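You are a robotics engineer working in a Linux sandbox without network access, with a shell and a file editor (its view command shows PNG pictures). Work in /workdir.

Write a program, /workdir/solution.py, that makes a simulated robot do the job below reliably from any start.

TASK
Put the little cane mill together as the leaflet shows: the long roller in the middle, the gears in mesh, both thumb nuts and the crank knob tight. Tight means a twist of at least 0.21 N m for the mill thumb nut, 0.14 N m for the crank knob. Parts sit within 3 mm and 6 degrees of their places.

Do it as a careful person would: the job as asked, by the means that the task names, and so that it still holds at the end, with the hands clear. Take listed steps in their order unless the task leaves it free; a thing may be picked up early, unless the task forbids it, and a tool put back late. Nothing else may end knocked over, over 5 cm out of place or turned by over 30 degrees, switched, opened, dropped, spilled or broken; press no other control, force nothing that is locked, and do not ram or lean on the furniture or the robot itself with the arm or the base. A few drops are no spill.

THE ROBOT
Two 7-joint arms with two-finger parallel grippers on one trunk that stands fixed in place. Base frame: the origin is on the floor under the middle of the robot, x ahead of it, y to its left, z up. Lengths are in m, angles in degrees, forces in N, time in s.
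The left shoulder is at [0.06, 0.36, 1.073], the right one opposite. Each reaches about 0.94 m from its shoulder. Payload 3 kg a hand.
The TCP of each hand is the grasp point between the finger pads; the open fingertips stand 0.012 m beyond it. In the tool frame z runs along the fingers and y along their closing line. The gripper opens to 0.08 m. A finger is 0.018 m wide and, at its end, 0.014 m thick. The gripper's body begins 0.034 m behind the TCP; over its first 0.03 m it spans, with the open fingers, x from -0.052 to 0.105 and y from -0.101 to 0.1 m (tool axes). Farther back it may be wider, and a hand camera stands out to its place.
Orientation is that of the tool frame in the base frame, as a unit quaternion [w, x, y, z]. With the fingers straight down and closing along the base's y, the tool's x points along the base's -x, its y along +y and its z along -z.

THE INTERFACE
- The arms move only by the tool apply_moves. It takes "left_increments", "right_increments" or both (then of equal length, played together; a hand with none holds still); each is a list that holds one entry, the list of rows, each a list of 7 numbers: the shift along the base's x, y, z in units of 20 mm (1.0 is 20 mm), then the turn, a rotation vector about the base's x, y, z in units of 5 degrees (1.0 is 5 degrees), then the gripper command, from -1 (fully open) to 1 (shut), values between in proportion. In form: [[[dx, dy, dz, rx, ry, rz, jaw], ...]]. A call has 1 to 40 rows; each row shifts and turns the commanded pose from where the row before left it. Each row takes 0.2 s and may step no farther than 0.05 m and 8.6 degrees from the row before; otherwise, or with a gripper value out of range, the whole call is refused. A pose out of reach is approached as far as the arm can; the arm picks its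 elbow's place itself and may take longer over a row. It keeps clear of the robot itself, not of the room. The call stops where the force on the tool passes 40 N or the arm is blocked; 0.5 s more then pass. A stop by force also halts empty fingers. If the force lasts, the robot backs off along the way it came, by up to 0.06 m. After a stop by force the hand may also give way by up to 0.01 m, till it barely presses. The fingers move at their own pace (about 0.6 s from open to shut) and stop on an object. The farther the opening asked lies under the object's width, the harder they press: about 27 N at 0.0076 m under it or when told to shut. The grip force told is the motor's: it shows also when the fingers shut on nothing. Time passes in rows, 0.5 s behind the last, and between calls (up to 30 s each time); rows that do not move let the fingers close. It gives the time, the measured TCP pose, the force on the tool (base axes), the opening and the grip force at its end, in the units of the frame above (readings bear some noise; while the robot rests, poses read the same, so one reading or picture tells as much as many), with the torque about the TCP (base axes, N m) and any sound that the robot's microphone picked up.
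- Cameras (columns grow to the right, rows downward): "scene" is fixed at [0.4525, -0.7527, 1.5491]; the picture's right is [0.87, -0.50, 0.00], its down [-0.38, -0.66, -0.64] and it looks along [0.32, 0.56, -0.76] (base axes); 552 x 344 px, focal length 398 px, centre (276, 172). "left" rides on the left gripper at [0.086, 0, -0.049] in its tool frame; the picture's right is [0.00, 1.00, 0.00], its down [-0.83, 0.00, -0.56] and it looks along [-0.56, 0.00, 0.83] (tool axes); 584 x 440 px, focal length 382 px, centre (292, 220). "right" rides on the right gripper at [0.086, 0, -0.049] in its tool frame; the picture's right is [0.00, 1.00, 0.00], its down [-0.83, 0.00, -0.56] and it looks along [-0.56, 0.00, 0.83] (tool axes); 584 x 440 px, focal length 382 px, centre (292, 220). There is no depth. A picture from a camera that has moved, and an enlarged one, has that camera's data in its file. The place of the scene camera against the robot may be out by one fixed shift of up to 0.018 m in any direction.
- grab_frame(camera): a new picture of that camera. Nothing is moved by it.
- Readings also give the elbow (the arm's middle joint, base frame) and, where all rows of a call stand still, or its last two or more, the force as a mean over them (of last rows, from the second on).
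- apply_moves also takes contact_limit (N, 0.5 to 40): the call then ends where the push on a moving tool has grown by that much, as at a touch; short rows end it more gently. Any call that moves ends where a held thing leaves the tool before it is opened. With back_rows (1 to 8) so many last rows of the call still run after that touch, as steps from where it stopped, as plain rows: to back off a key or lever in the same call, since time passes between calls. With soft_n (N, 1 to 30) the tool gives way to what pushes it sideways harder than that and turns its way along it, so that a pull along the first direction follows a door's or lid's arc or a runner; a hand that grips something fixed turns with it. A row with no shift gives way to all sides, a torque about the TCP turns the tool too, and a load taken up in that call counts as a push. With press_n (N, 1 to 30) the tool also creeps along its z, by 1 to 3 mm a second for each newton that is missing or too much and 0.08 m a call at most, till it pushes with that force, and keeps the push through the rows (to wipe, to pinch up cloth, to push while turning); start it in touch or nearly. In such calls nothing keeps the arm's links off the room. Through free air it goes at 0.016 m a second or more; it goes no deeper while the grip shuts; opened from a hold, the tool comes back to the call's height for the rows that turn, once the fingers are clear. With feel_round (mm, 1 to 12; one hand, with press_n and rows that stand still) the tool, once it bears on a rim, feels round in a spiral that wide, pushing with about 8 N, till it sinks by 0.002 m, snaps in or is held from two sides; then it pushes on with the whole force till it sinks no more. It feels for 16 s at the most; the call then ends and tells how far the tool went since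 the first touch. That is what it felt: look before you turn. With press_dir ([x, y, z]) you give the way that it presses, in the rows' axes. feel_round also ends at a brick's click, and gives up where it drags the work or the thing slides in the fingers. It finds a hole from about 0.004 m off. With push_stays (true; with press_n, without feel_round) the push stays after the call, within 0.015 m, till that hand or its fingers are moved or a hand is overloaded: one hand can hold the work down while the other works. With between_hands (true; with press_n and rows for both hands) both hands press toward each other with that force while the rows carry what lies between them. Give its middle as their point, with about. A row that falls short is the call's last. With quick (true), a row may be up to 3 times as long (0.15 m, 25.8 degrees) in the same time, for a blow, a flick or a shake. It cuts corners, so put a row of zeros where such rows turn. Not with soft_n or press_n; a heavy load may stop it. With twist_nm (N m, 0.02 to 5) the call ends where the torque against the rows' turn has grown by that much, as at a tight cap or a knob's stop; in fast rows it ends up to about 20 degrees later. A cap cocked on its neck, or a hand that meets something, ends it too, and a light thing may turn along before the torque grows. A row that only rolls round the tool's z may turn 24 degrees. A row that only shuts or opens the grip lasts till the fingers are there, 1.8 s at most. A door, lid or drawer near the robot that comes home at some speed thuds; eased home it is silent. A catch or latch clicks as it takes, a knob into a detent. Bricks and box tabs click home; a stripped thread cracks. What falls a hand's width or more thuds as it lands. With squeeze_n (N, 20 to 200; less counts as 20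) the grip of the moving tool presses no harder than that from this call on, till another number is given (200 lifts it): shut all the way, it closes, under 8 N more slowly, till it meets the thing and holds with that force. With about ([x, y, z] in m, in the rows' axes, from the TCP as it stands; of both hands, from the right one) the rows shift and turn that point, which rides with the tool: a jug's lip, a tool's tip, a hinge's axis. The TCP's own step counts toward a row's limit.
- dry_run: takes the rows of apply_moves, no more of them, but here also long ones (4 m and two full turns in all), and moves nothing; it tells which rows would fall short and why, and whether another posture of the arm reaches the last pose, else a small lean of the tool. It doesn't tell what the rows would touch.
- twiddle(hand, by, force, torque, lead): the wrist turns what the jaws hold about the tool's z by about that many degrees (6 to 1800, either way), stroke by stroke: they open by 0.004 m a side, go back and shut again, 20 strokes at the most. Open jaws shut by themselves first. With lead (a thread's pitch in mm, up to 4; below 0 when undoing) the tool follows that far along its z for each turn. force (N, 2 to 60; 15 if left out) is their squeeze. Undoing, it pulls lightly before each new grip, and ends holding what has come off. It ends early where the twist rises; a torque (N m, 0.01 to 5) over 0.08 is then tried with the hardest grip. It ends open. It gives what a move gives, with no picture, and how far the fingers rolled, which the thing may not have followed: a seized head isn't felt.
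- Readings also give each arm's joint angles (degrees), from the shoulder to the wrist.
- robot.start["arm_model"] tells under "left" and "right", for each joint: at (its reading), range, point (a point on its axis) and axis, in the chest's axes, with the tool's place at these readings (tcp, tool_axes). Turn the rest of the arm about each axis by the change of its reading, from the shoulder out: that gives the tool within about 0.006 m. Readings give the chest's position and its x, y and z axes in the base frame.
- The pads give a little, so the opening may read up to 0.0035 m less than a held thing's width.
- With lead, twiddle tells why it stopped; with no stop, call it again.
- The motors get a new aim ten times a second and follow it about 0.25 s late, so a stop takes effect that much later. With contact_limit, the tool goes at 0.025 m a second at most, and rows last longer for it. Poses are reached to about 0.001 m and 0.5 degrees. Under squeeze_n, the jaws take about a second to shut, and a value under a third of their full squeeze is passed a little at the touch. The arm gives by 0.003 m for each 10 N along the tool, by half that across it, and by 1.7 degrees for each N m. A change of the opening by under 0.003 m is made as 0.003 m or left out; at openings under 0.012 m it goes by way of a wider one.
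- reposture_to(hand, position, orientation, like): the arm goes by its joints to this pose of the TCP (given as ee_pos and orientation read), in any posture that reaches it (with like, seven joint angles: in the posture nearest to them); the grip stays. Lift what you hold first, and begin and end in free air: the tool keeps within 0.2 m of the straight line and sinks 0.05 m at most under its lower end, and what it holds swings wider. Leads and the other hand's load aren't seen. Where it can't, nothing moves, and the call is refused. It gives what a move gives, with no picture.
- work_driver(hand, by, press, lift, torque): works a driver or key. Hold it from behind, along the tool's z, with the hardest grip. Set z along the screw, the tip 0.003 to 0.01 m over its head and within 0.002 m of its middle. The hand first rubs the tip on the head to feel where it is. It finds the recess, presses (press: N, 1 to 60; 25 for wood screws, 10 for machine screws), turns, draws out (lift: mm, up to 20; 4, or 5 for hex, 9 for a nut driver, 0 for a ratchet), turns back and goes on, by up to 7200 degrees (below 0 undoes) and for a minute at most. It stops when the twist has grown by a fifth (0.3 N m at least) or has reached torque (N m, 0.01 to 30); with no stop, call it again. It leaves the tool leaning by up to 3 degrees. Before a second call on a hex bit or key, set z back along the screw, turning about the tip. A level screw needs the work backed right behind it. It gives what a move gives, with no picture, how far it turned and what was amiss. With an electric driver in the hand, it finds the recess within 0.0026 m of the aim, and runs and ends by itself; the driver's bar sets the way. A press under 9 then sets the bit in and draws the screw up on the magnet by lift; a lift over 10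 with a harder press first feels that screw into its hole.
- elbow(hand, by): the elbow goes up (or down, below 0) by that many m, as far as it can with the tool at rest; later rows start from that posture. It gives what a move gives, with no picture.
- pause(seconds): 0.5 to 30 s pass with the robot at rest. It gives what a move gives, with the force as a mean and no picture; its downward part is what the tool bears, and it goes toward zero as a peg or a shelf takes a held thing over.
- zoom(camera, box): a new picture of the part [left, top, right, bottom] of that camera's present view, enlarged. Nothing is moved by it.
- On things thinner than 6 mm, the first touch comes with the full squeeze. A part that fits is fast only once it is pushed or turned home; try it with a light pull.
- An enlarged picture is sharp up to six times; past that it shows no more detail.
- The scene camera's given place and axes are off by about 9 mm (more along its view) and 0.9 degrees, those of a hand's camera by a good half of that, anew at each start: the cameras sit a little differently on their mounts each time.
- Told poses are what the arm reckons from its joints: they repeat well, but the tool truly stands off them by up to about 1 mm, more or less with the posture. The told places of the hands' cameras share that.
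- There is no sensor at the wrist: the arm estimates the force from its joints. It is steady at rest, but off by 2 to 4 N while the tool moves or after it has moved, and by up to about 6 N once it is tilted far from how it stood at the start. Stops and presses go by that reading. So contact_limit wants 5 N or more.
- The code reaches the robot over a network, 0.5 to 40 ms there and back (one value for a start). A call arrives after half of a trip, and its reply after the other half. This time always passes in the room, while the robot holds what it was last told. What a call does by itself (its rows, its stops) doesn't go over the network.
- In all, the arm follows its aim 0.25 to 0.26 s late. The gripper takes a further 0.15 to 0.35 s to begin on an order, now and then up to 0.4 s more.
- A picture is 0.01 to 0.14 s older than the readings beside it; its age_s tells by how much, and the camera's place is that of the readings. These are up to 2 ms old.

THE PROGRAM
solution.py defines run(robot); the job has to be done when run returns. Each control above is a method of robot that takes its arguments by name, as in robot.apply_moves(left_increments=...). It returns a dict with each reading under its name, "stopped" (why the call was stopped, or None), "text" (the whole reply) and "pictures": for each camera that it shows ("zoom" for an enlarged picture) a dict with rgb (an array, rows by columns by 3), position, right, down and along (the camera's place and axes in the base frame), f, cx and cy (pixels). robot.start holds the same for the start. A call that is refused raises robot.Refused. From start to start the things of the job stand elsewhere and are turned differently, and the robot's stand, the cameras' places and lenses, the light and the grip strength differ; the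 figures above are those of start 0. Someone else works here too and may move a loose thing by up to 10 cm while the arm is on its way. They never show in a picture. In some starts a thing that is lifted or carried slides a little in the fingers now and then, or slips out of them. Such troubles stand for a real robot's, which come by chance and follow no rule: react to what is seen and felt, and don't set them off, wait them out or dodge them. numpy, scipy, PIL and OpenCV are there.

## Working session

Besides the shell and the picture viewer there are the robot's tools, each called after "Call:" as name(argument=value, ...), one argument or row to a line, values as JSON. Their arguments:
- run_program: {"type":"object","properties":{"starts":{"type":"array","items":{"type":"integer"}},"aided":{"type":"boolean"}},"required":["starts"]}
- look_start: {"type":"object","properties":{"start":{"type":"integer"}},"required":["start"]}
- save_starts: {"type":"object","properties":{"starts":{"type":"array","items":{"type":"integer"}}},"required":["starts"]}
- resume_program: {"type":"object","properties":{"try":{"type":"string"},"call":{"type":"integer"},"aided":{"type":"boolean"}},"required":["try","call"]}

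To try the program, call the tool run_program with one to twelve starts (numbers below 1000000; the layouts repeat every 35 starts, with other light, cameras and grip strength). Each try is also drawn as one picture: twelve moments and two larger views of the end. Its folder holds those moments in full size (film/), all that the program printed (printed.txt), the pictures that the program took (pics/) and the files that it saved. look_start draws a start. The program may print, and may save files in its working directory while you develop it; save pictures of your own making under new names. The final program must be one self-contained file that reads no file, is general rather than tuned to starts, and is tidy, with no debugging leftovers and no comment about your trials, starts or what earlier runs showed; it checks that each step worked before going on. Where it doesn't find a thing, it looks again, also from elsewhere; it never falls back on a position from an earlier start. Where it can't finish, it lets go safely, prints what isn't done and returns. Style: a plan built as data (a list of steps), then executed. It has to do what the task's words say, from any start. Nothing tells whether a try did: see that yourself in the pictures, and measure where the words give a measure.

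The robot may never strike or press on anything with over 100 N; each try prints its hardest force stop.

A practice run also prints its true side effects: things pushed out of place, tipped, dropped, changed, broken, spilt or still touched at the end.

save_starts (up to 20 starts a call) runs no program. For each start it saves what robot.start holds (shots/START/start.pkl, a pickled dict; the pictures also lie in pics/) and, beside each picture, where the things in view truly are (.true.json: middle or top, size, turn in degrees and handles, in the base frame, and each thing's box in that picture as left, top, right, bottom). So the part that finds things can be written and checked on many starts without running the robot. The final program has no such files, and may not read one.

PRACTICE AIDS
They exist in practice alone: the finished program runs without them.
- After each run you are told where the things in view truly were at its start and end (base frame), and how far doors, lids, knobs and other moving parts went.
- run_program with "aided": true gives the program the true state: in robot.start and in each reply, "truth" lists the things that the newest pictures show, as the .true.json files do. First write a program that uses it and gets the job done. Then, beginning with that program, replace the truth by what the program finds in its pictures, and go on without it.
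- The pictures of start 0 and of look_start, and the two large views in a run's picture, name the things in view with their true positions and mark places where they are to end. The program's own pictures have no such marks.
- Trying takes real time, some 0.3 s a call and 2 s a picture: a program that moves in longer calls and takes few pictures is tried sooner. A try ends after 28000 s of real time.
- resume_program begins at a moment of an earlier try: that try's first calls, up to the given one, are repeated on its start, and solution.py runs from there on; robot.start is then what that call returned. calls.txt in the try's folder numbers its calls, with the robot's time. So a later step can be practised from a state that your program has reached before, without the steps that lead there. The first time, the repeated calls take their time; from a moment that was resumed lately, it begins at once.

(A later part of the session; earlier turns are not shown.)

View /workdir/tmp/m.png

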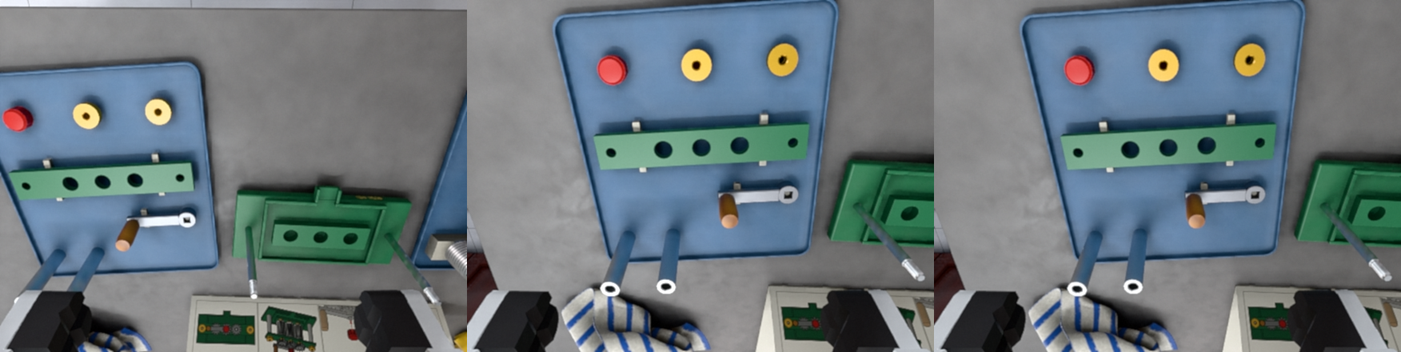

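```bash
cd /workdir && cat mk.sh go.sh L.sh && wc -l src/*.py && cat src/a_head.py src/b_shapes.py
```

```text
cat src/[a-y]_*.py "$@" > solution.py
# sh go.sh [run step] [until] : build dev solution; prints the call to resume from
if [ -n "$2" ]; then R="('$1',$2)"; python3 -c "
import pickle,glob;f=glob.glob('/workdir/runs/$1_*')[0];print(f,'call',pickle.load(open(f+'/s%02d.pkl'%$2,'rb'))['n'])"; else R=None; fi
touch extra.py; (cat extra.py; echo "def run(robot): dev_run(robot,$R,${3:-99},globals().get('then'))") > tmp/tail.py
sh mk.sh z_dev.py tmp/tail.py && python3 -c "import ast;ast.parse(open('solution.py').read())"
# print log of run $1 (from line $2)
cat runs/$1_*/log.txt | tail -n +${2:-1} | sed 's/; the commanded pose is now the measured one//; s/(the readings are from after the stop)//' | cut -c1-200
   82 src/a_head.py
  161 src/b_shapes.py
  274 src/c_vision.py
  200 src/d_hand.py
  201 src/e_bench.py
  132 src/f_tow.py
  147 src/g_handling.py
  149 src/h_steps.py
   39 src/p_plan.py
 1385 total
"""Assembles the little cane mill as its leaflet shows.

Every part is found with a hand camera by fitting its edges, is measured again in the
fingers, and is set down relative to the mill as the same camera sees it.
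Part dimensions are in mm; everything else is in m, degrees and N.
"""
import itertools
from dataclasses import dataclass, field

import cv2
import numpy as np
from scipy.optimize import least_squares
from scipy.spatial import cKDTree
from scipy.spatial.transform import Rotation

MM = 0.001
UP = np.array([0.0, 0.0, 1.0])


class Trouble(Exception):
    """A step did not work out."""


# ---------------------------------------------------------------- poses

def turn(axis, degrees):
    """Rotation matrix about 'x', 'y' or 'z'."""
    return Rotation.from_euler(axis, degrees, degrees=True).as_matrix()


def frame(position=(0, 0, 0), rotation=np.eye(3)):
    pose = np.eye(4)
    pose[:3, :3], pose[:3, 3] = rotation, position
    return pose


def flat(x, y, z, yaw=0.0):
    return frame((x, y, z), turn('z', yaw))


def shifted(pose, shift):
    return frame(pose[:3, 3] + shift, pose[:3, :3])


def inverse(pose):
    return frame(-pose[:3, :3].T @ pose[:3, 3], pose[:3, :3].T)


def apply(pose, points):
    return np.asarray(points) @ pose[:3, :3].T + pose[:3, 3]


def yaw_of(pose):
    return float(np.degrees(np.arctan2(pose[1, 0], pose[0, 0])))


def upright(pose):
    return flat(*pose[:3, 3], yaw_of(pose))


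def lean_of(pose):
    """Angle between a part's axis and the vertical."""
    return float(np.degrees(np.arccos(np.clip(pose[2, 2], -1, 1))))


def heading(degrees):
    return np.array([np.cos(np.radians(degrees)), np.sin(np.radians(degrees)), 0.0])


def wrap(angle, period=360.0):
    return (angle + period / 2) % period - period / 2


def unit(vectors):
    return vectors / np.maximum(np.linalg.norm(vectors, axis=-1, keepdims=True), 1e-12)


def apart(a, b):
    """Horizontal distance of two poses."""
    return float(np.linalg.norm(a[:2, 3] - b[:2, 3]))


# ---------------------------------------------------------------- the parts

def ring(radius, z, x=0.0):
    """Points and tangents along a level circle."""
    angles = np.linspace(0, 2 * np.pi, int(np.clip(5 * radius, 20, 72)), endpoint=False)
    out = np.stack([np.cos(angles), np.sin(angles), 0 * angles], 1)
    return np.hstack([(radius * out + [x, 0, z]) * MM, np.cross(UP, out)])


def line(start, end, spacing=2.0):
    """Points and tangents along a straight edge."""
    start, end = np.array(start, float), np.array(end, float)
    count = max(2, int(np.linalg.norm(end - start) / spacing))
    points = start + (np.arange(count)[:, None] + 0.5) / count * (end - start)
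    return np.hstack([points * MM, np.tile(unit(end - start), (count, 1))])


def loop(corners, z, spacing=2.0):
    return np.vstack([line((*a, z), (*b, z), spacing) for a, b in zip(corners, corners[1:] + corners[:1])])


def oblong(half_x, half_y, z, spacing=2.0):
    return loop([(half_x, half_y), (-half_x, half_y), (-half_x, -half_y), (half_x, -half_y)], z, spacing)


def square_end(low, high):
    """Edges of a roller's square with its chamfered end."""
    corners = list(itertools.product((-1, 1), repeat=2))
    return [oblong(4.9, 4.9, high, 0.7), oblong(3.4, 3.4, high + 2.5, 0.7),
            *[line((4.9 * i, 4.9 * j, low), (4.9 * i, 4.9 * j, high), 1.0) for i, j in corners]]


def teeth(z):
    flank = [(16.3, -2.95), (21.0, -2.2), (24.2, -1.1), (24.2, 1.1), (21.0, 2.2), (16.3, 2.95)]
    return loop([tuple(turn('z', 30 * k)[:2, :2] @ p) for k in range(12) for p in flank], z)


@dataclass(eq=False)
class Shape:
    """A rigid part, with its origin under its axis.

    top: the level edges by which it is searched for; more: its other edges;
    drums: (x, radius, low, high); boxes: (low corner, high corner);
    period: the turn about its axis after which it looks the same (0 if round);
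    hue: range of its top's hue in degrees (None for bare steel), sampled at the points in skin;
    convincing: the share of its edges that a picture has to show.
    """
    name: str
    top: list
    more: list = field(default_factory=list)
    drums: list = field(default_factory=list)
    boxes: list = field(default_factory=list)
    period: float = 0
    hue: tuple = None
    skin: np.ndarray = None
    convincing: float = 0.6

    def __post_init__(self):
        self.top = np.vstack(self.top)
        self.height = self.top[0, 2]
        self.edges = np.vstack([self.top, *self.more])
        self.drums = np.reshape(self.drums, (-1, 4)) * MM
        self.boxes = np.reshape(self.boxes, (-1, 2, 3)) * MM
        hull = [ring(r / MM, z / MM, x / MM)[::2, :3] for x, r, low, high in self.drums
                for z in np.linspace(low, high, 2 + int((high - low) / 0.008))]
        for low, high in self.boxes:
            grid = [np.linspace(a, b, 2 + int((b - a) / 0.008)) for a, b in zip(low, high)]
            hull.append(np.array(list(itertools.product(*grid))))
        self.hull = np.vstack(hull)
        self.radius = np.linalg.norm(self.top[:, :2], axis=1).max()
        self.round_top = np.abs((self.top[:, :3] * self.top[:, 3:]).sum(1)).max() < 1e-6

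    def outline(self, eye):
        """All edges, with the drums' sides as they show from the eye (in the part's frame)."""
        found = [self.edges]
        for x, radius, low, high in self.drums:
            distance = np.hypot(eye[0] - x, eye[1])
            if distance > 1.5 * radius:
                for side in (-1, 1):
                    angle = np.arctan2(eye[1], eye[0] - x) + side * np.arccos(radius / distance)
                    foot = np.array([x + radius * np.cos(angle), radius * np.sin(angle), 0])
                    found.append(line((foot + low * UP) / MM, (foot + high * UP) / MM, 1.5))
        return np.vstack(found)

    def hides(self, points, eye, give=0.25 * MM):
        """Which points lie behind this part, seen from the eye (all in the part's frame)."""
        rays = eye - points
        rays = np.where(np.abs(rays) < 1e-9, 1e-9, rays)
        hidden = np.zeros(len(points), bool)
        for x, radius, low, high in self.drums:
            ends = np.sort((np.array([[low + give], [high - give]]) - points[:, 2]) / rays[:, 2], axis=0)
            first, last = np.maximum(ends[0], 0), np.minimum(ends[1], 1)
            start = points[:, :2] - [x, 0]
            nearest = np.clip(-(start * rays[:, :2]).sum(1) / (rays[:, :2] ** 2).sum(1), first, last)
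            miss = np.linalg.norm(start + nearest[:, None] * rays[:, :2], axis=1)
            hidden |= (first < last) & (miss < radius - give)
        for low, high in self.boxes:
            a, b = (low + give - points) / rays, (high - give - points) / rays
            hidden |= np.maximum(np.minimum(a, b).max(1), 0) < np.minimum(np.maximum(a, b).min(1), 1)
        return hidden


GREEN, BRASS, RED, WOOD, BLUE = (95, 175), (28, 72), (-25, 15), (10, 48), (190, 240)
PITCH, STUD = 42, 100
HOLES = (-PITCH, 0, PITCH)

BASE = Shape(
    'base', [oblong(66, 18, 30), *[ring(10.17, 30, x) for x in HOLES]],
    [oblong(119.4, 54.4, 17.6, 8), *[ring(3.1, 138, x) for x in (-STUD, STUD)]],
    drums=[(x, *size) for x in (-STUD, STUD) for size in ((5, 18, 118.5), (3.7, 119, 136))],
    boxes=[((-119.5, -54.5, 0), (119.5, 54.5, 17.5)), ((-66, -18, 18), (66, 18, 30)),
           ((-82, -55, 18), (82, -51, 24)), ((-82, 51, 18), (82, 55, 24))],
    period=180, hue=GREEN, skin=oblong(60, 14, 30, 8))
BUSH = Shape(
    'bush', [ring(12.5, 18), ring(8.25, 18)], [ring(13, 17.5), ring(13, 10)],
    drums=[(0, 13, 10, 17.5), (0, 10, 1, 10)], hue=BRASS, skin=ring(10.4, 18))
ROLLER_EDGES = [ring(20, 84.1), ring(7, 85), ring(7, 103.5), ring(20, 16)]
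ROLLER_DRUMS = [(0, 20, 15.7, 84.2), (0, 19.4, 84.2, 85), (0, 7, 85, 103.5), (0, 7, 1, 15)]
SHORT_ROLLER = Shape(
    'short roller', [ring(19.2, 85)], ROLLER_EDGES + square_end(105, 120.2),
    drums=ROLLER_DRUMS, boxes=[((-4.9, -4.9, 104), (4.9, 4.9, 120.2)), ((-3.5, -3.5, 120), (3.5, 3.5, 122.7))],
    period=90, convincing=0.5)
LONG_ROLLER = Shape(
    'long roller', [ring(19.2, 85)], ROLLER_EDGES + square_end(105, 132.2) + [ring(2, 147.6)],
    drums=ROLLER_DRUMS + [(0, 2.8, 135, 147.3)],
    boxes=[((-4.9, -4.9, 104), (4.9, 4.9, 132.2)), ((-3.5, -3.5, 132), (3.5, 3.5, 134.7))], period=90, convincing=0.5)
SPACER = Shape('spacer', [ring(10, 92), ring(5.4, 92)], [ring(10, 0)], drums=[(0, 10, 0, 92)])
PLATE = Shape(
    'top plate', [oblong(116, 20, 10, 3), *[ring(10.27, 10, x) for x in HOLES],
                  *[ring(5.63, 10, x) for x in (-STUD, STUD)]], [oblong(116, 20, 0, 6)],
    boxes=[((-116, -20, 0), (116, 20, 10))], period=180, hue=GREEN, skin=oblong(110, 16, 10, 8), convincing=0.7)
NUT = Shape(
    'thumb nut', [ring(14.75, 14), ring(5, 14)], [ring(4.1, 13.1)],
    drums=[(0, 14.9, 2.5, 14)], hue=BRASS, skin=ring(10, 14))
GEAR = Shape(
    'gear', [teeth(14), oblong(5.15, 5.15, 14, 1)],
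    boxes=[((-17, -17, 0), (17, 17, 13.5)), ((-24, -9, 0), (24, 9, 13.5)), ((-9, -24, 0), (9, 24, 13.5))], period=90)
CRANK = Shape(
    'crank', [ring(11.7, 15), oblong(5.15, 5.15, 15, 1), line((13, 7.2, 15), (66, 7.2, 15)),
              line((13, -7.2, 15), (66, -7.2, 15))], [ring(8.5, 64.2, 74)],
    drums=[(0, 12, 0, 14.7), (74, 10.4, 21, 55)], boxes=[((11, -8, 7), (82, 8, 14.7)), ((68, -6, 55), (80, 6, 64))],
    period=360, hue=WOOD, skin=ring(5, 55, 74))
KNOB = Shape(
    'crank knob', [ring(11, 17)], [ring(13.6, 14), ring(13.6, 0)],
    drums=[(0, 13.6, 0, 14), (0, 11.6, 14, 16)], hue=RED, skin=ring(7, 17))


@dataclass(eq=False)
class Thing:
    shape: Shape
    pose: np.ndarray

    @property
    def hull(self):
        return apply(self.pose, self.shape.hull)



    @property
    def top(self):
        return apply(self.pose, self.shape.top[:, :3])
```

```bash
cd /workdir && cat src/c_vision.py src/d_hand.py
```

```text
# ---------------------------------------------------------------- seeing

def edge_field(tone, blur):
    """Thin edges as doubled-angle vectors, spread by blur px; a clean edge has length 1."""
    dx, dy = (cv2.Sobel(tone, cv2.CV_32F, *order) / 8 for order in ((1, 0), (0, 1)))
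    channel = (dx * dx + dy * dy).argmax(2)[..., None]
    dx, dy = (np.take_along_axis(d, channel, 2)[..., 0] for d in (dx, dy))
    size = np.hypot(dx, dy) + 1e-9
    floor = max(2.2 * float(np.median(size)), 0.004)
    thin = cv2.Canny((dx * 2e4).astype(np.int16), (dy * 2e4).astype(np.int16),
                     floor * 2e4, floor * 3e4, L2gradient=True) > 0
    weight = thin / (size + floor) / size
    vectors = np.dstack([(dx * dx - dy * dy) * weight, 2 * dx * dy * weight])
    return cv2.GaussianBlur(vectors, (0, 0), blur) * (blur * 2.5)


def doubled(tangents):
    """The doubled-angle vectors of the normals to these image tangents."""
    x, y = tangents[..., 0], tangents[..., 1]
    return np.stack([y * y - x * x, -2 * x * y], -1)


def sample(image, pixels, border=cv2.BORDER_CONSTANT):
    pixels = (pixels - 0.5).astype(np.float32)
    return cv2.remap(image, pixels[..., 0], pixels[..., 1], cv2.INTER_LINEAR, borderMode=border)


def has_hue(rgb, hue, saturation=0.25):
    hsv = cv2.cvtColor(np.asarray(rgb, np.float32) / 255, cv2.COLOR_RGB2HSV)
    return ((hsv[..., 0] - hue[0]) % 360 < hue[1] - hue[0]) & (hsv[..., 1] > saturation) & (hsv[..., 2] > 0.06)


class View:
    """A picture with its camera; mount is the camera's true pose in its told frame, blockers stand in its way."""

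    def __init__(self, picture, mount=np.eye(4), blockers=()):
        self.rgb, self.blockers = np.ascontiguousarray(picture['rgb']), blockers
        left, _, right = np.linalg.svd(np.array([picture['right'], picture['down'], picture['along']]).T)
        self.told = frame(picture['position'], left @ right)
        self.pose = self.told @ mount
        self.f, self.centre = picture['f'], np.array([picture['cx'], picture['cy']])
        self.size = np.array(self.rgb.shape[1::-1])
        self.tone = cv2.GaussianBlur(np.sqrt(self.rgb.astype(np.float32) / 255), (0, 0), 0.9)

    @property
    def eye(self):
        return self.pose[:3, 3]

    def project(self, points):
        local = (points - self.eye) @ self.pose[:3, :3]
        return self.centre + self.f * local[..., :2] / np.maximum(local[..., 2:], 1e-3)

    def on_level(self, pixels, z):
        rays = np.insert((pixels - self.centre) / self.f, 2, 1.0, axis=-1) @ self.pose[:3, :3].T
        return self.eye + rays * (z - self.eye[2]) / rays[..., 2:]

    def shows(self, points, margin=3):
        pixels = self.project(points)
        return ((pixels > margin) & (pixels < self.size - margin)).all(-1)

    def unhidden(self, points, things):
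        """Which points neither these things nor the blockers hide."""
        free = np.ones(len(points), bool)
        for thing in [*things, *self.blockers]:
            back = inverse(thing.pose)
            free[free] = ~thing.shape.hides(apply(back, points[free]), apply(back, self.eye))
        return free

    def clearly_shows(self, points, others=(), margin=15):
        return bool(self.shows(points, margin).all() and self.unhidden(points, others).all())

    def scale(self, points):
        """Pixels per metre at these points."""
        return self.f / float(np.median((points - self.eye) @ self.pose[:3, 2]))

    def trace(self, edges):
        """Image points and image tangents of edges."""
        pixels = self.project(edges[..., :3])
        return pixels, unit(self.project(edges[..., :3] + 1e-4 * edges[..., 3:]) - pixels)

    def visible(self, things, others=()):
        """The things' edges that lie in the picture and that neither they nor the others hide."""
        edges = np.vstack([carried(t.pose, t.shape.outline(apply(inverse(t.pose), self.eye))) for t in things])
        edges = edges[self.shows(edges[:, :3])]
        return edges[self.unhidden(edges[:, :3], [*things, *others])]

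    def crossings(self, edges, window):
        """The picture's edges across each model edge: pixels, normals, offsets and strengths."""
        pixels, tangents = self.trace(edges)
        normals = tangents[:, ::-1] * [1, -1]
        steps = np.arange(-np.ceil(window) - 1.5, np.ceil(window) + 1.6, 0.5)
        across = pixels[:, None] + steps[:, None] * normals[:, None]
        profile = sum(sample(self.tone, across + k * tangents[:, None], cv2.BORDER_REPLICATE) for k in (-1.2, 0, 1.2))
        slope = np.linalg.norm(profile[:, 3:] - profile[:, :-3], axis=2) / 4.5
        before, here, after = slope[:, :-2], slope[:, 1:-1], slope[:, 2:]
        offsets = steps[2:-3] + 0.25 + 0.25 * (before - after) / np.minimum(before - 2 * here + after, -1e-9)
        peaks = (here >= before) & (here > after) & (here > 0.005)
        return pixels, normals, np.where(peaks, offsets, 0), peaks * here / (here + 0.02)

    def coloured(self, thing):
        """Whether the picture has the part's colour where the part would be."""
        if thing.shape.hue is None:
            return True
        points = apply(thing.pose, thing.shape.skin[:, :3])
        points = points[self.shows(points)]
        return len(points) > 0 and has_hue(sample(self.rgb, self.project(points)[None]), thing.shape.hue, 0.12).mean() > 0.45


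def carried(pose, edges):
    return np.hstack([apply(pose, edges[:, :3]), edges[:, 3:] @ pose[:3, :3].T])


def nudges(pivot, steps):
    """Rigid motions from rows of (shift, rotation vector) in the pivot's frame."""
    steps = np.atleast_2d(steps)
    local = np.tile(np.eye(4), (len(steps), 1, 1))
    local[:, :3, :3], local[:, :3, 3] = Rotation.from_rotvec(steps[:, 3:]).as_matrix(), steps[:, :3]
    return pivot @ local @ inverse(pivot)


def in_si(six):
    """Three lengths in mm and three angles in degrees, as m and radians."""
    return np.array(six, float) * ([MM] * 3 + [np.pi / 180] * 3)


def sweep(view, edges, pivot, span, grain):
    """The step on a grid within +-span that lays the edges best on the picture's."""
    edges = edges[::1 + len(edges) // 250]
    local = apply(inverse(pivot), edges[:, :3])
    levers = [1, 1, 1] + [np.sqrt(np.mean(np.delete(local, k, 1) ** 2) * 2) for k in range(3)]
    counts = [int(np.ceil(s * lever / grain)) for s, lever in zip(span, levers)]
    while np.prod([2 * c + 1 for c in counts]) > 20000:
        counts, grain = [int(np.ceil(c * 0.8 - 0.2)) for c in counts], grain / 0.8
    steps = np.array(list(itertools.product(*[np.linspace(-s, s, 2 * c + 1) if c else [0.0]
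                                              for s, c in zip(span, counts)])))
    moves = nudges(pivot, steps)
    points = edges[:, :3] @ moves[:, :3, :3].transpose(0, 2, 1) + moves[:, None, :3, 3]
    vectors = edge_field(view.tone, max(1.0, 0.6 * grain * view.scale(edges[:, :3])))
    scores = (sample(vectors, view.project(points)) * doubled(view.trace(edges)[1])).sum(2).mean(1)
    scores -= 0.02 * ((steps / np.maximum(span, 1e-9)) ** 2).sum(1)
    return steps[scores.argmax()]


def pick_crossings(offsets, strengths, expected, spread):
    """For each model edge the picture's edge that suits best: its offset and its weight."""
    worth = strengths * np.exp(-0.5 * ((offsets - expected[:, None]) / spread) ** 2)
    best = worth.argmax(1)[:, None]
    return np.take_along_axis(offsets, best, 1)[:, 0], np.take_along_axis(worth, best, 1)[:, 0]


def fit(view, things, pivot, slack, span=(0,) * 6, others=(), grain=0.6):
    """Moves the things as one body till their edges lie on the picture's.

    slack is how far the body may be expected to be off and span how far it is searched for, both as
    three shifts (mm) and three turns (degrees) in the pivot's frame. Returns the motion and the share
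    of the edges that were found.
    """
    def edges_after(step):
        motion = nudges(pivot, step)[0]
        edges = view.visible([Thing(t.shape, motion @ t.pose) for t in things], others)
        return carried(inverse(motion), edges)

    def pixels_at(edges, steps):
        moves = nudges(pivot, steps)
        return view.project(edges[:, :3] @ moves[:, :3, :3].transpose(0, 2, 1) + moves[:, None, :3, 3])

    step, slack = np.zeros(6), np.maximum(in_si(slack), 1e-7)
    edges = edges_after(step)
    if len(edges) < 15:
        return np.eye(4), 0.0
    if any(span):
        step = sweep(view, edges, pivot, in_si(span), grain * MM)
    per_mm = view.scale(edges[:, :3]) * MM
    for spread in (max(1.5, 0.6 * per_mm), max(1.0, 0.3 * per_mm), max(0.7, 0.13 * per_mm)):
        edges = edges_after(step)
        if len(edges) < 15:
            return np.eye(4), 0.0
        start, normals, offsets, strengths = view.crossings(carried(nudges(pivot, step)[0], edges), 3 * spread)
        for _ in range(6):
            places = ((pixels_at(edges, np.vstack([step, step + 1e-6 * np.eye(6)])) - start) * normals).sum(2)
            seen, weights = pick_crossings(offsets, strengths, places[0], spread)
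            slopes = (places[1:] - places[0]).T / 1e-6 * slack
            weights = weights / spread ** 2 * min(1.0, 150 / len(edges))
            normal = slopes.T @ (slopes * weights[:, None]) + np.eye(6)
            step = step + slack * np.linalg.solve(normal, slopes.T @ (weights * (seen - places[0])) - step / slack)
    hits = (np.abs(offsets - places[0][:, None]) < 1.3 * spread) & (strengths > 0.3)
    return nudges(pivot, step)[0], float(hits.any(1).mean())


def settle(view, thing, slack, span=(0,) * 6, others=(), grain=0.6):
    """fit for one part, about the middle of its top: the part as seen and the share of edges found."""
    pivot = thing.pose @ frame(thing.shape.height * UP)
    motion, share = fit(view, [thing], pivot, slack, span, others, grain)
    return Thing(thing.shape, motion @ thing.pose), share


def candidates(view, shape, level, most=8, cell=0.8 * MM):
    """Poses at which the picture, seen from above, resembles the top of a part standing at that level."""
    z = level + shape.height
    corners = view.size * np.array([(i, j) for i in np.linspace(0, 1, 9) for j in np.linspace(0, 1, 9)])
    ground = view.on_level(corners, z)
    ground = ground[view.shows(ground, -1) & (np.linalg.norm(ground - view.eye, axis=1) < 2.6 * (view.eye[2] - z))]
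    if len(ground) < 4:
        return []
    cell = max(cell, shape.radius / 60)
    low, high = ground[:, :2].min(0), ground[:, :2].max(0)
    xs, ys = np.meshgrid(np.arange(low[0], high[0], cell), np.arange(low[1], high[1], cell))
    points = np.dstack([xs, ys, 0 * xs + z])
    vectors = edge_field(sample(view.tone, view.project(points), cv2.BORDER_REPLICATE), 1.1)
    vectors *= view.shows(points)[..., None]
    half = int(shape.radius / cell) + 2
    yaws = [0.0] if shape.round_top else np.arange(0, shape.period, np.degrees(2.2 * cell / shape.radius))
    best, best_yaw = np.full(xs.shape, -1.0, np.float32), np.zeros(xs.shape)
    for yaw in yaws:
        edges = carried(flat(0, 0, 0, yaw), shape.top)
        stencil = np.zeros((2 * half + 1, 2 * half + 1, 2), np.float32)
        column, row = np.round(edges[:, :2] / cell + half).astype(int).T
        np.add.at(stencil, (row, column), doubled(edges[:, 3:5]) / len(edges))
        score = sum(cv2.filter2D(vectors[..., k], -1, stencil[..., k], borderType=cv2.BORDER_CONSTANT) for k in (0, 1))
        best_yaw[score > best] = yaw
        best = np.maximum(best, score)
    found = []
    for _ in range(4 * most):
        spot = np.unravel_index(best.argmax(), best.shape)
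        if best[spot] < 0.2 or len(found) == most:
            break
        thing = Thing(shape, flat(xs[spot], ys[spot], level, best_yaw[spot]))
        if view.coloured(thing):
            found.append((thing, float(best[spot])))
        best[np.hypot(xs - xs[spot], ys - ys[spot]) < 0.012] = -1
    return found




def overlap(one, other):
    """Whether two parts would take up the same room."""
    return cKDTree(one.hull).query(other.hull, distance_upper_bound=0.004)[0].min() < 0.004 and \
        apart(one.pose, other.pose) < 0.8 * max(one.shape.radius, other.shape.radius) + 0.004


def adjust_mount(views, things, steady):
    """The camera's mount and the parts' poses that suit all these pictures best, and the misfit in px.

    The first views, steady in number, differ by the last joint alone; for the others the arm may stand a little off.
    """
    sightings = []
    for (number, view), (index, thing) in itertools.product(enumerate(views), enumerate(things)):
        if view.shows(thing.top).mean() > 0.6:
            seen, share = settle(view, thing, (6, 6, 4, 1, 1, 2), (11, 11, 0, 0, 0, 0))
            if share > 0.6:
                edges = view.visible([seen])[::2]
                pixels, normals, offsets, strengths = view.crossings(edges, 2)
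                offset, weight = pick_crossings(offsets, strengths, np.zeros(len(edges)), 1.0)
                sightings.append((number, index, apply(inverse(seen.pose), edges[:, :3]),
                                  pixels + offset[:, None] * normals, normals * np.sqrt(weight)[:, None]))
    wobbles = np.outer([0.1 if n < steady else 1 for n in range(len(views))], in_si((0.5,) * 3 + (0.15,) * 3))

    def unpack(values):
        mount, arm, parts = np.split(values, [6, 6 + wobbles.size])
        mount = nudges(np.eye(4), mount * in_si((5, 5, 6, 0.5, 0.5, 0.5)))[0]
        for view, wobble in zip(views, nudges(np.eye(4), arm.reshape(-1, 6) * wobbles)):
            view.pose = view.told @ wobble @ mount
        return mount, [Thing(t.shape, t.pose @ flat(*own[:3] * 0.01, own[3] * 3))
                       for t, own in zip(things, parts.reshape(-1, 4))]

    def misfit(values):
        moved = unpack(values)[1]
        errors = [((views[number].project(apply(moved[index].pose, points)) - pixels) * normals).sum(1)
                  for number, index, points, pixels, normals in sightings]
        return np.concatenate([values, *[error / (1 + error ** 2) ** 0.25 for error in errors]])

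    values = least_squares(misfit, np.zeros(6 + wobbles.size + 4 * len(things)), ftol=1e-4).x
    return *unpack(values), float(np.median(np.abs(misfit(values))))
# ---------------------------------------------------------------- the hands

FINGERS_DOWN = np.diag([-1.0, 1.0, -1.0])
WIDEST = 0.08
HAND_BOXES = np.array([
    ((-24, -102, -100), (24, 102, -34)), ((70, -16, -85), (109, 16, -45)), ((20, -8, -100), (80, 8, -66)),
    ((-53, -17, -90), (-20, 17, -42)), ((-45, -45, -210), (45, 45, -98))]) * MM
WRIST_REACH = 0.703


def tool_axes(yaw, tilt=0.0):
    """Fingers down; at yaw 0 the camera is on the robot's side, and tilt swings the tips away from it."""
    return turn('z', yaw) @ turn('y', -tilt) @ FINGERS_DOWN


def finger_boxes(width):
    half = width / 2 / MM
    one = [((-9, half, -6), (9, half + 14, 12)), ((-10.5, half, -34), (10.5, half + 26, -6))]
    other = [((low[0], -high[1], low[2]), (high[0], -low[1], high[2])) for low, high in one]
    return np.array(one + other) * MM


def clearance(tool, width, points):
    """The least distance from the hand at this pose to the points."""
    local = apply(inverse(tool), points)
    local = local[np.abs(local).max(1) < 0.25][:, None]
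    boxes = np.vstack([HAND_BOXES, finger_boxes(width)])
    outside = np.maximum(boxes[:, 0] - local, local - boxes[:, 1])
    distance = np.linalg.norm(np.maximum(outside, 0), axis=2) + np.minimum(outside.max(2), 0)
    return float(distance.min(initial=0.1))


class Hand:
    """One arm with its gripper and its camera."""

    def __init__(self, robot, name):
        self.robot, self.name = robot, name
        self.side = 1 if name == 'left' else -1
        self.shoulder = np.array(robot.start['chest position']) + robot.start['arm_model'][name]['point'][0]
        self.read(robot.start)
        self.aim, self.opening = self.pose, WIDEST
        self.mount = np.eye(4)
        self.lens = inverse(self.pose) @ View(robot.start['pictures'][name]).told
        self.sensor = View(robot.start['pictures'][name])
        self.held = None

    def read(self, reply):
        w, *xyz = reply[self.name + '_orientation']
        self.pose = frame(reply[self.name + '_ee_pos'], Rotation.from_quat([*xyz, w]).as_matrix())
        self.force = np.array(reply[self.name + '_ft_force'])
        self.torque = np.array(reply[self.name + '_ft_torque'])
        self.width = reply[self.name + '_width']

    @property
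    def position(self):
        return self.pose[:3, 3]

    @property
    def load(self):
        """The held part where it is now."""
        return Thing(self.held.shape, self.pose @ self.held.pose)

    @property
    def blockers(self):
        return [Thing(Shape('fingers', [ring(1, 0)], boxes=finger_boxes(self.width) / MM), self.pose)]

    @property
    def bulk(self):
        """Points all over the hand and its load, in the tool's frame."""
        own = Shape('hand', [ring(1, 0)], boxes=np.vstack([HAND_BOXES[:-1], finger_boxes(self.width)]) / MM).hull
        return np.vstack([own, self.held.hull]) if self.held else own

    def stretch(self, tool):
        """How far the wrist would be from the shoulder."""
        axis = tool[:3, 2]
        span = tool[:3, 3] - 0.207 * axis - self.shoulder
        along = span @ axis
        return float(np.hypot(along, np.linalg.norm(span - along * axis) - 0.088))

    def swing_and_yaw(self, tool):
        """An orientation as a lean and then a yaw, the yaw counted within the last joint's range."""
        axis = np.cross(-UP, tool[:3, 2])
        swing = unit(axis) * np.arctan2(np.linalg.norm(axis), -tool[2, 2])
        yaw = yaw_of(Rotation.from_rotvec(-swing).as_matrix() @ tool[:3, :3] @ FINGERS_DOWN)
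        middle = self.middle_yaw(tool)
        return turn('z', -yaw) @ swing, middle + wrap(yaw - middle)

    def middle_yaw(self, tool):
        span = tool[:3, 3] - 0.207 * tool[:3, 2] - self.shoulder
        return float(np.degrees(np.arctan2(span[1], span[0]))) - 45 * self.side

    def strain(self, tool):
        """0 for an easy pose, 1 or more for one beyond the arm's reach or the wrist's range."""
        twist = abs(self.swing_and_yaw(tool)[1] - self.middle_yaw(tool))
        return max(0.0, 1 + (self.stretch(tool) - WRIST_REACH) / 0.04, 1 + (twist - 150) / 40)

    def stations(self, start, end, pace, spin):
        """Poses from start to end, a row apart, eased at both ends if the way is long."""
        (swing0, yaw0), (swing1, yaw1) = self.swing_and_yaw(start), self.swing_and_yaw(end)
        shift = end[:3, 3] - start[:3, 3]
        angle = np.hypot(np.degrees(np.linalg.norm(swing1 - swing0)), yaw1 - yaw0)
        rows = max(1, int(np.ceil(max(np.linalg.norm(shift) / pace, angle / spin))))
        weights = np.ones(rows) if rows < 2 or pace < 0.01 else np.r_[0.5, np.ones(rows - 1), 0.5]
        return [frame(start[:3, 3] + s * shift, turn('z', yaw0 + s * (yaw1 - yaw0))
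                      @ Rotation.from_rotvec(swing0 + s * (swing1 - swing0)).as_matrix() @ FINGERS_DOWN)
                for s in np.cumsum(weights) / weights.sum()]

    def play(self, poses, **options):
        """Sends the hand through these poses, one a row. Returns why it stopped, or None."""
        for first in range(0, len(poses), 40):
            way = [self.aim, *poses[first:first + 40]]
            rows = [[*((b[:3, 3] - a[:3, 3]) / 0.02),
                     *(Rotation.from_matrix(b[:3, :3] @ a[:3, :3].T).as_rotvec(degrees=True) / 5),
                     1 - 2 * self.opening / WIDEST] for a, b in zip(way, way[1:])]
            reply = self.robot.apply_moves(**{self.name + '_increments': [np.array(rows).tolist()]}, **options)
            self.aim = way[-1]
            self.take_note(reply)
            if reply['stopped']:
                return reply['stopped']
        return None

    def take_note(self, reply):
        self.read(reply)
        self.reply = reply
        if reply['stopped'] or np.linalg.norm(self.position - self.aim[:3, 3]) > 0.015:
            self.aim = self.pose
        if self.held and 'left the tool' in (reply['stopped'] or ''):
            raise Dropped(self.held.shape.name)

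    def go(self, *waypoints, pace=0.04, spin=8.0, **options):
        poses = [self.aim]
        for waypoint in waypoints:
            if not np.allclose(poses[-1], waypoint, atol=1e-5):
                poses += self.stations(poses[-1], waypoint, pace, spin)
        return self.play(poses[1:], **options)

    def move(self, *waypoints, **options):
        """A move through free air, which has to arrive."""
        stopped = self.go(*waypoints, **options)
        off = inverse(waypoints[-1]) @ self.pose
        if stopped or np.linalg.norm(off[:3, 3]) > 0.015 or Rotation.from_matrix(off[:3, :3]).magnitude() > 0.06:
            raise Trouble(f'the {self.name} hand did not get where it was sent')

    def home_in(self, *waypoints, **options):
        """A move that also takes out what the arm sags or lags at its end."""
        self.move(*waypoints, **options)
        goal = waypoints[-1]
        for _ in range(2):
            if np.linalg.norm((goal[:3, 3] - self.position) * [1, 1, 0.5]) > 0.3 * MM:
                self.aim = self.pose
                self.play([goal])

    def rise(self, height, **options):
        self.move(shifted(self.aim, height * UP), **options)

    def roll_to(self, yaw, spin=22, **options):
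        """Turns the upright hand about its own axis, in the long rows that a pure roll may take."""
        angle = yaw - self.swing_and_yaw(self.aim)[1]
        shares = np.linspace(0, 1, 2 + int(abs(angle) / spin))[1:]
        return self.play([self.aim @ flat(0, 0, 0, -share * angle) for share in shares], **options)

    def jaws(self, opening):
        self.opening = float(np.clip(opening, 0, WIDEST))
        self.play([self.aim])

    def let_go(self, opening):
        """Takes the strain off the arm, so that it doesn't spring, and opens the fingers."""
        self.held = None
        if np.linalg.norm(self.position - self.aim[:3, 3]) > 0.5 * MM:
            self.play([self.pose])
        self.jaws(opening)

    def camera_at(self, tool):
        self.sensor.pose = tool @ self.lens @ self.mount
        return self.sensor

    def look(self, points=None, margin=0.004, most=5.0):
        """A picture, enlarged round the points if there are any."""
        box = None
        if points is not None:
            pixels, size = self.camera_at(self.pose).project(points), self.sensor.size
            border = margin * self.sensor.scale(points)
            low, high = np.clip(pixels.min(0) - border, 0, size), np.clip(pixels.max(0) + border, 0, size)
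            half = size / 2 * max(((high - low) / size).max(), 1 / most)
            middle = np.clip((low + high) / 2, half, size - half)
            box = [int(round(v)) for v in (*(middle - half), *(middle + half))] if half[0] < 0.46 * size[0] else None
        reply = self.robot.zoom(camera=self.name, box=box) if box else self.robot.grab_frame(camera=self.name)
        picture = dict(next(iter(reply['pictures'].values())), position=(self.pose @ self.lens)[:3, 3])
        return View(picture, self.mount, self.blockers)

    def facing(self, point, yaw, tilt, distance):
        """The tool pose that puts the point in the middle of the picture at that distance."""
        axes = tool_axes(yaw, tilt)
        return frame(point - axes @ apply(self.lens, distance * UP), axes)


class Dropped(Trouble):
    """The part is no longer in the fingers."""
```

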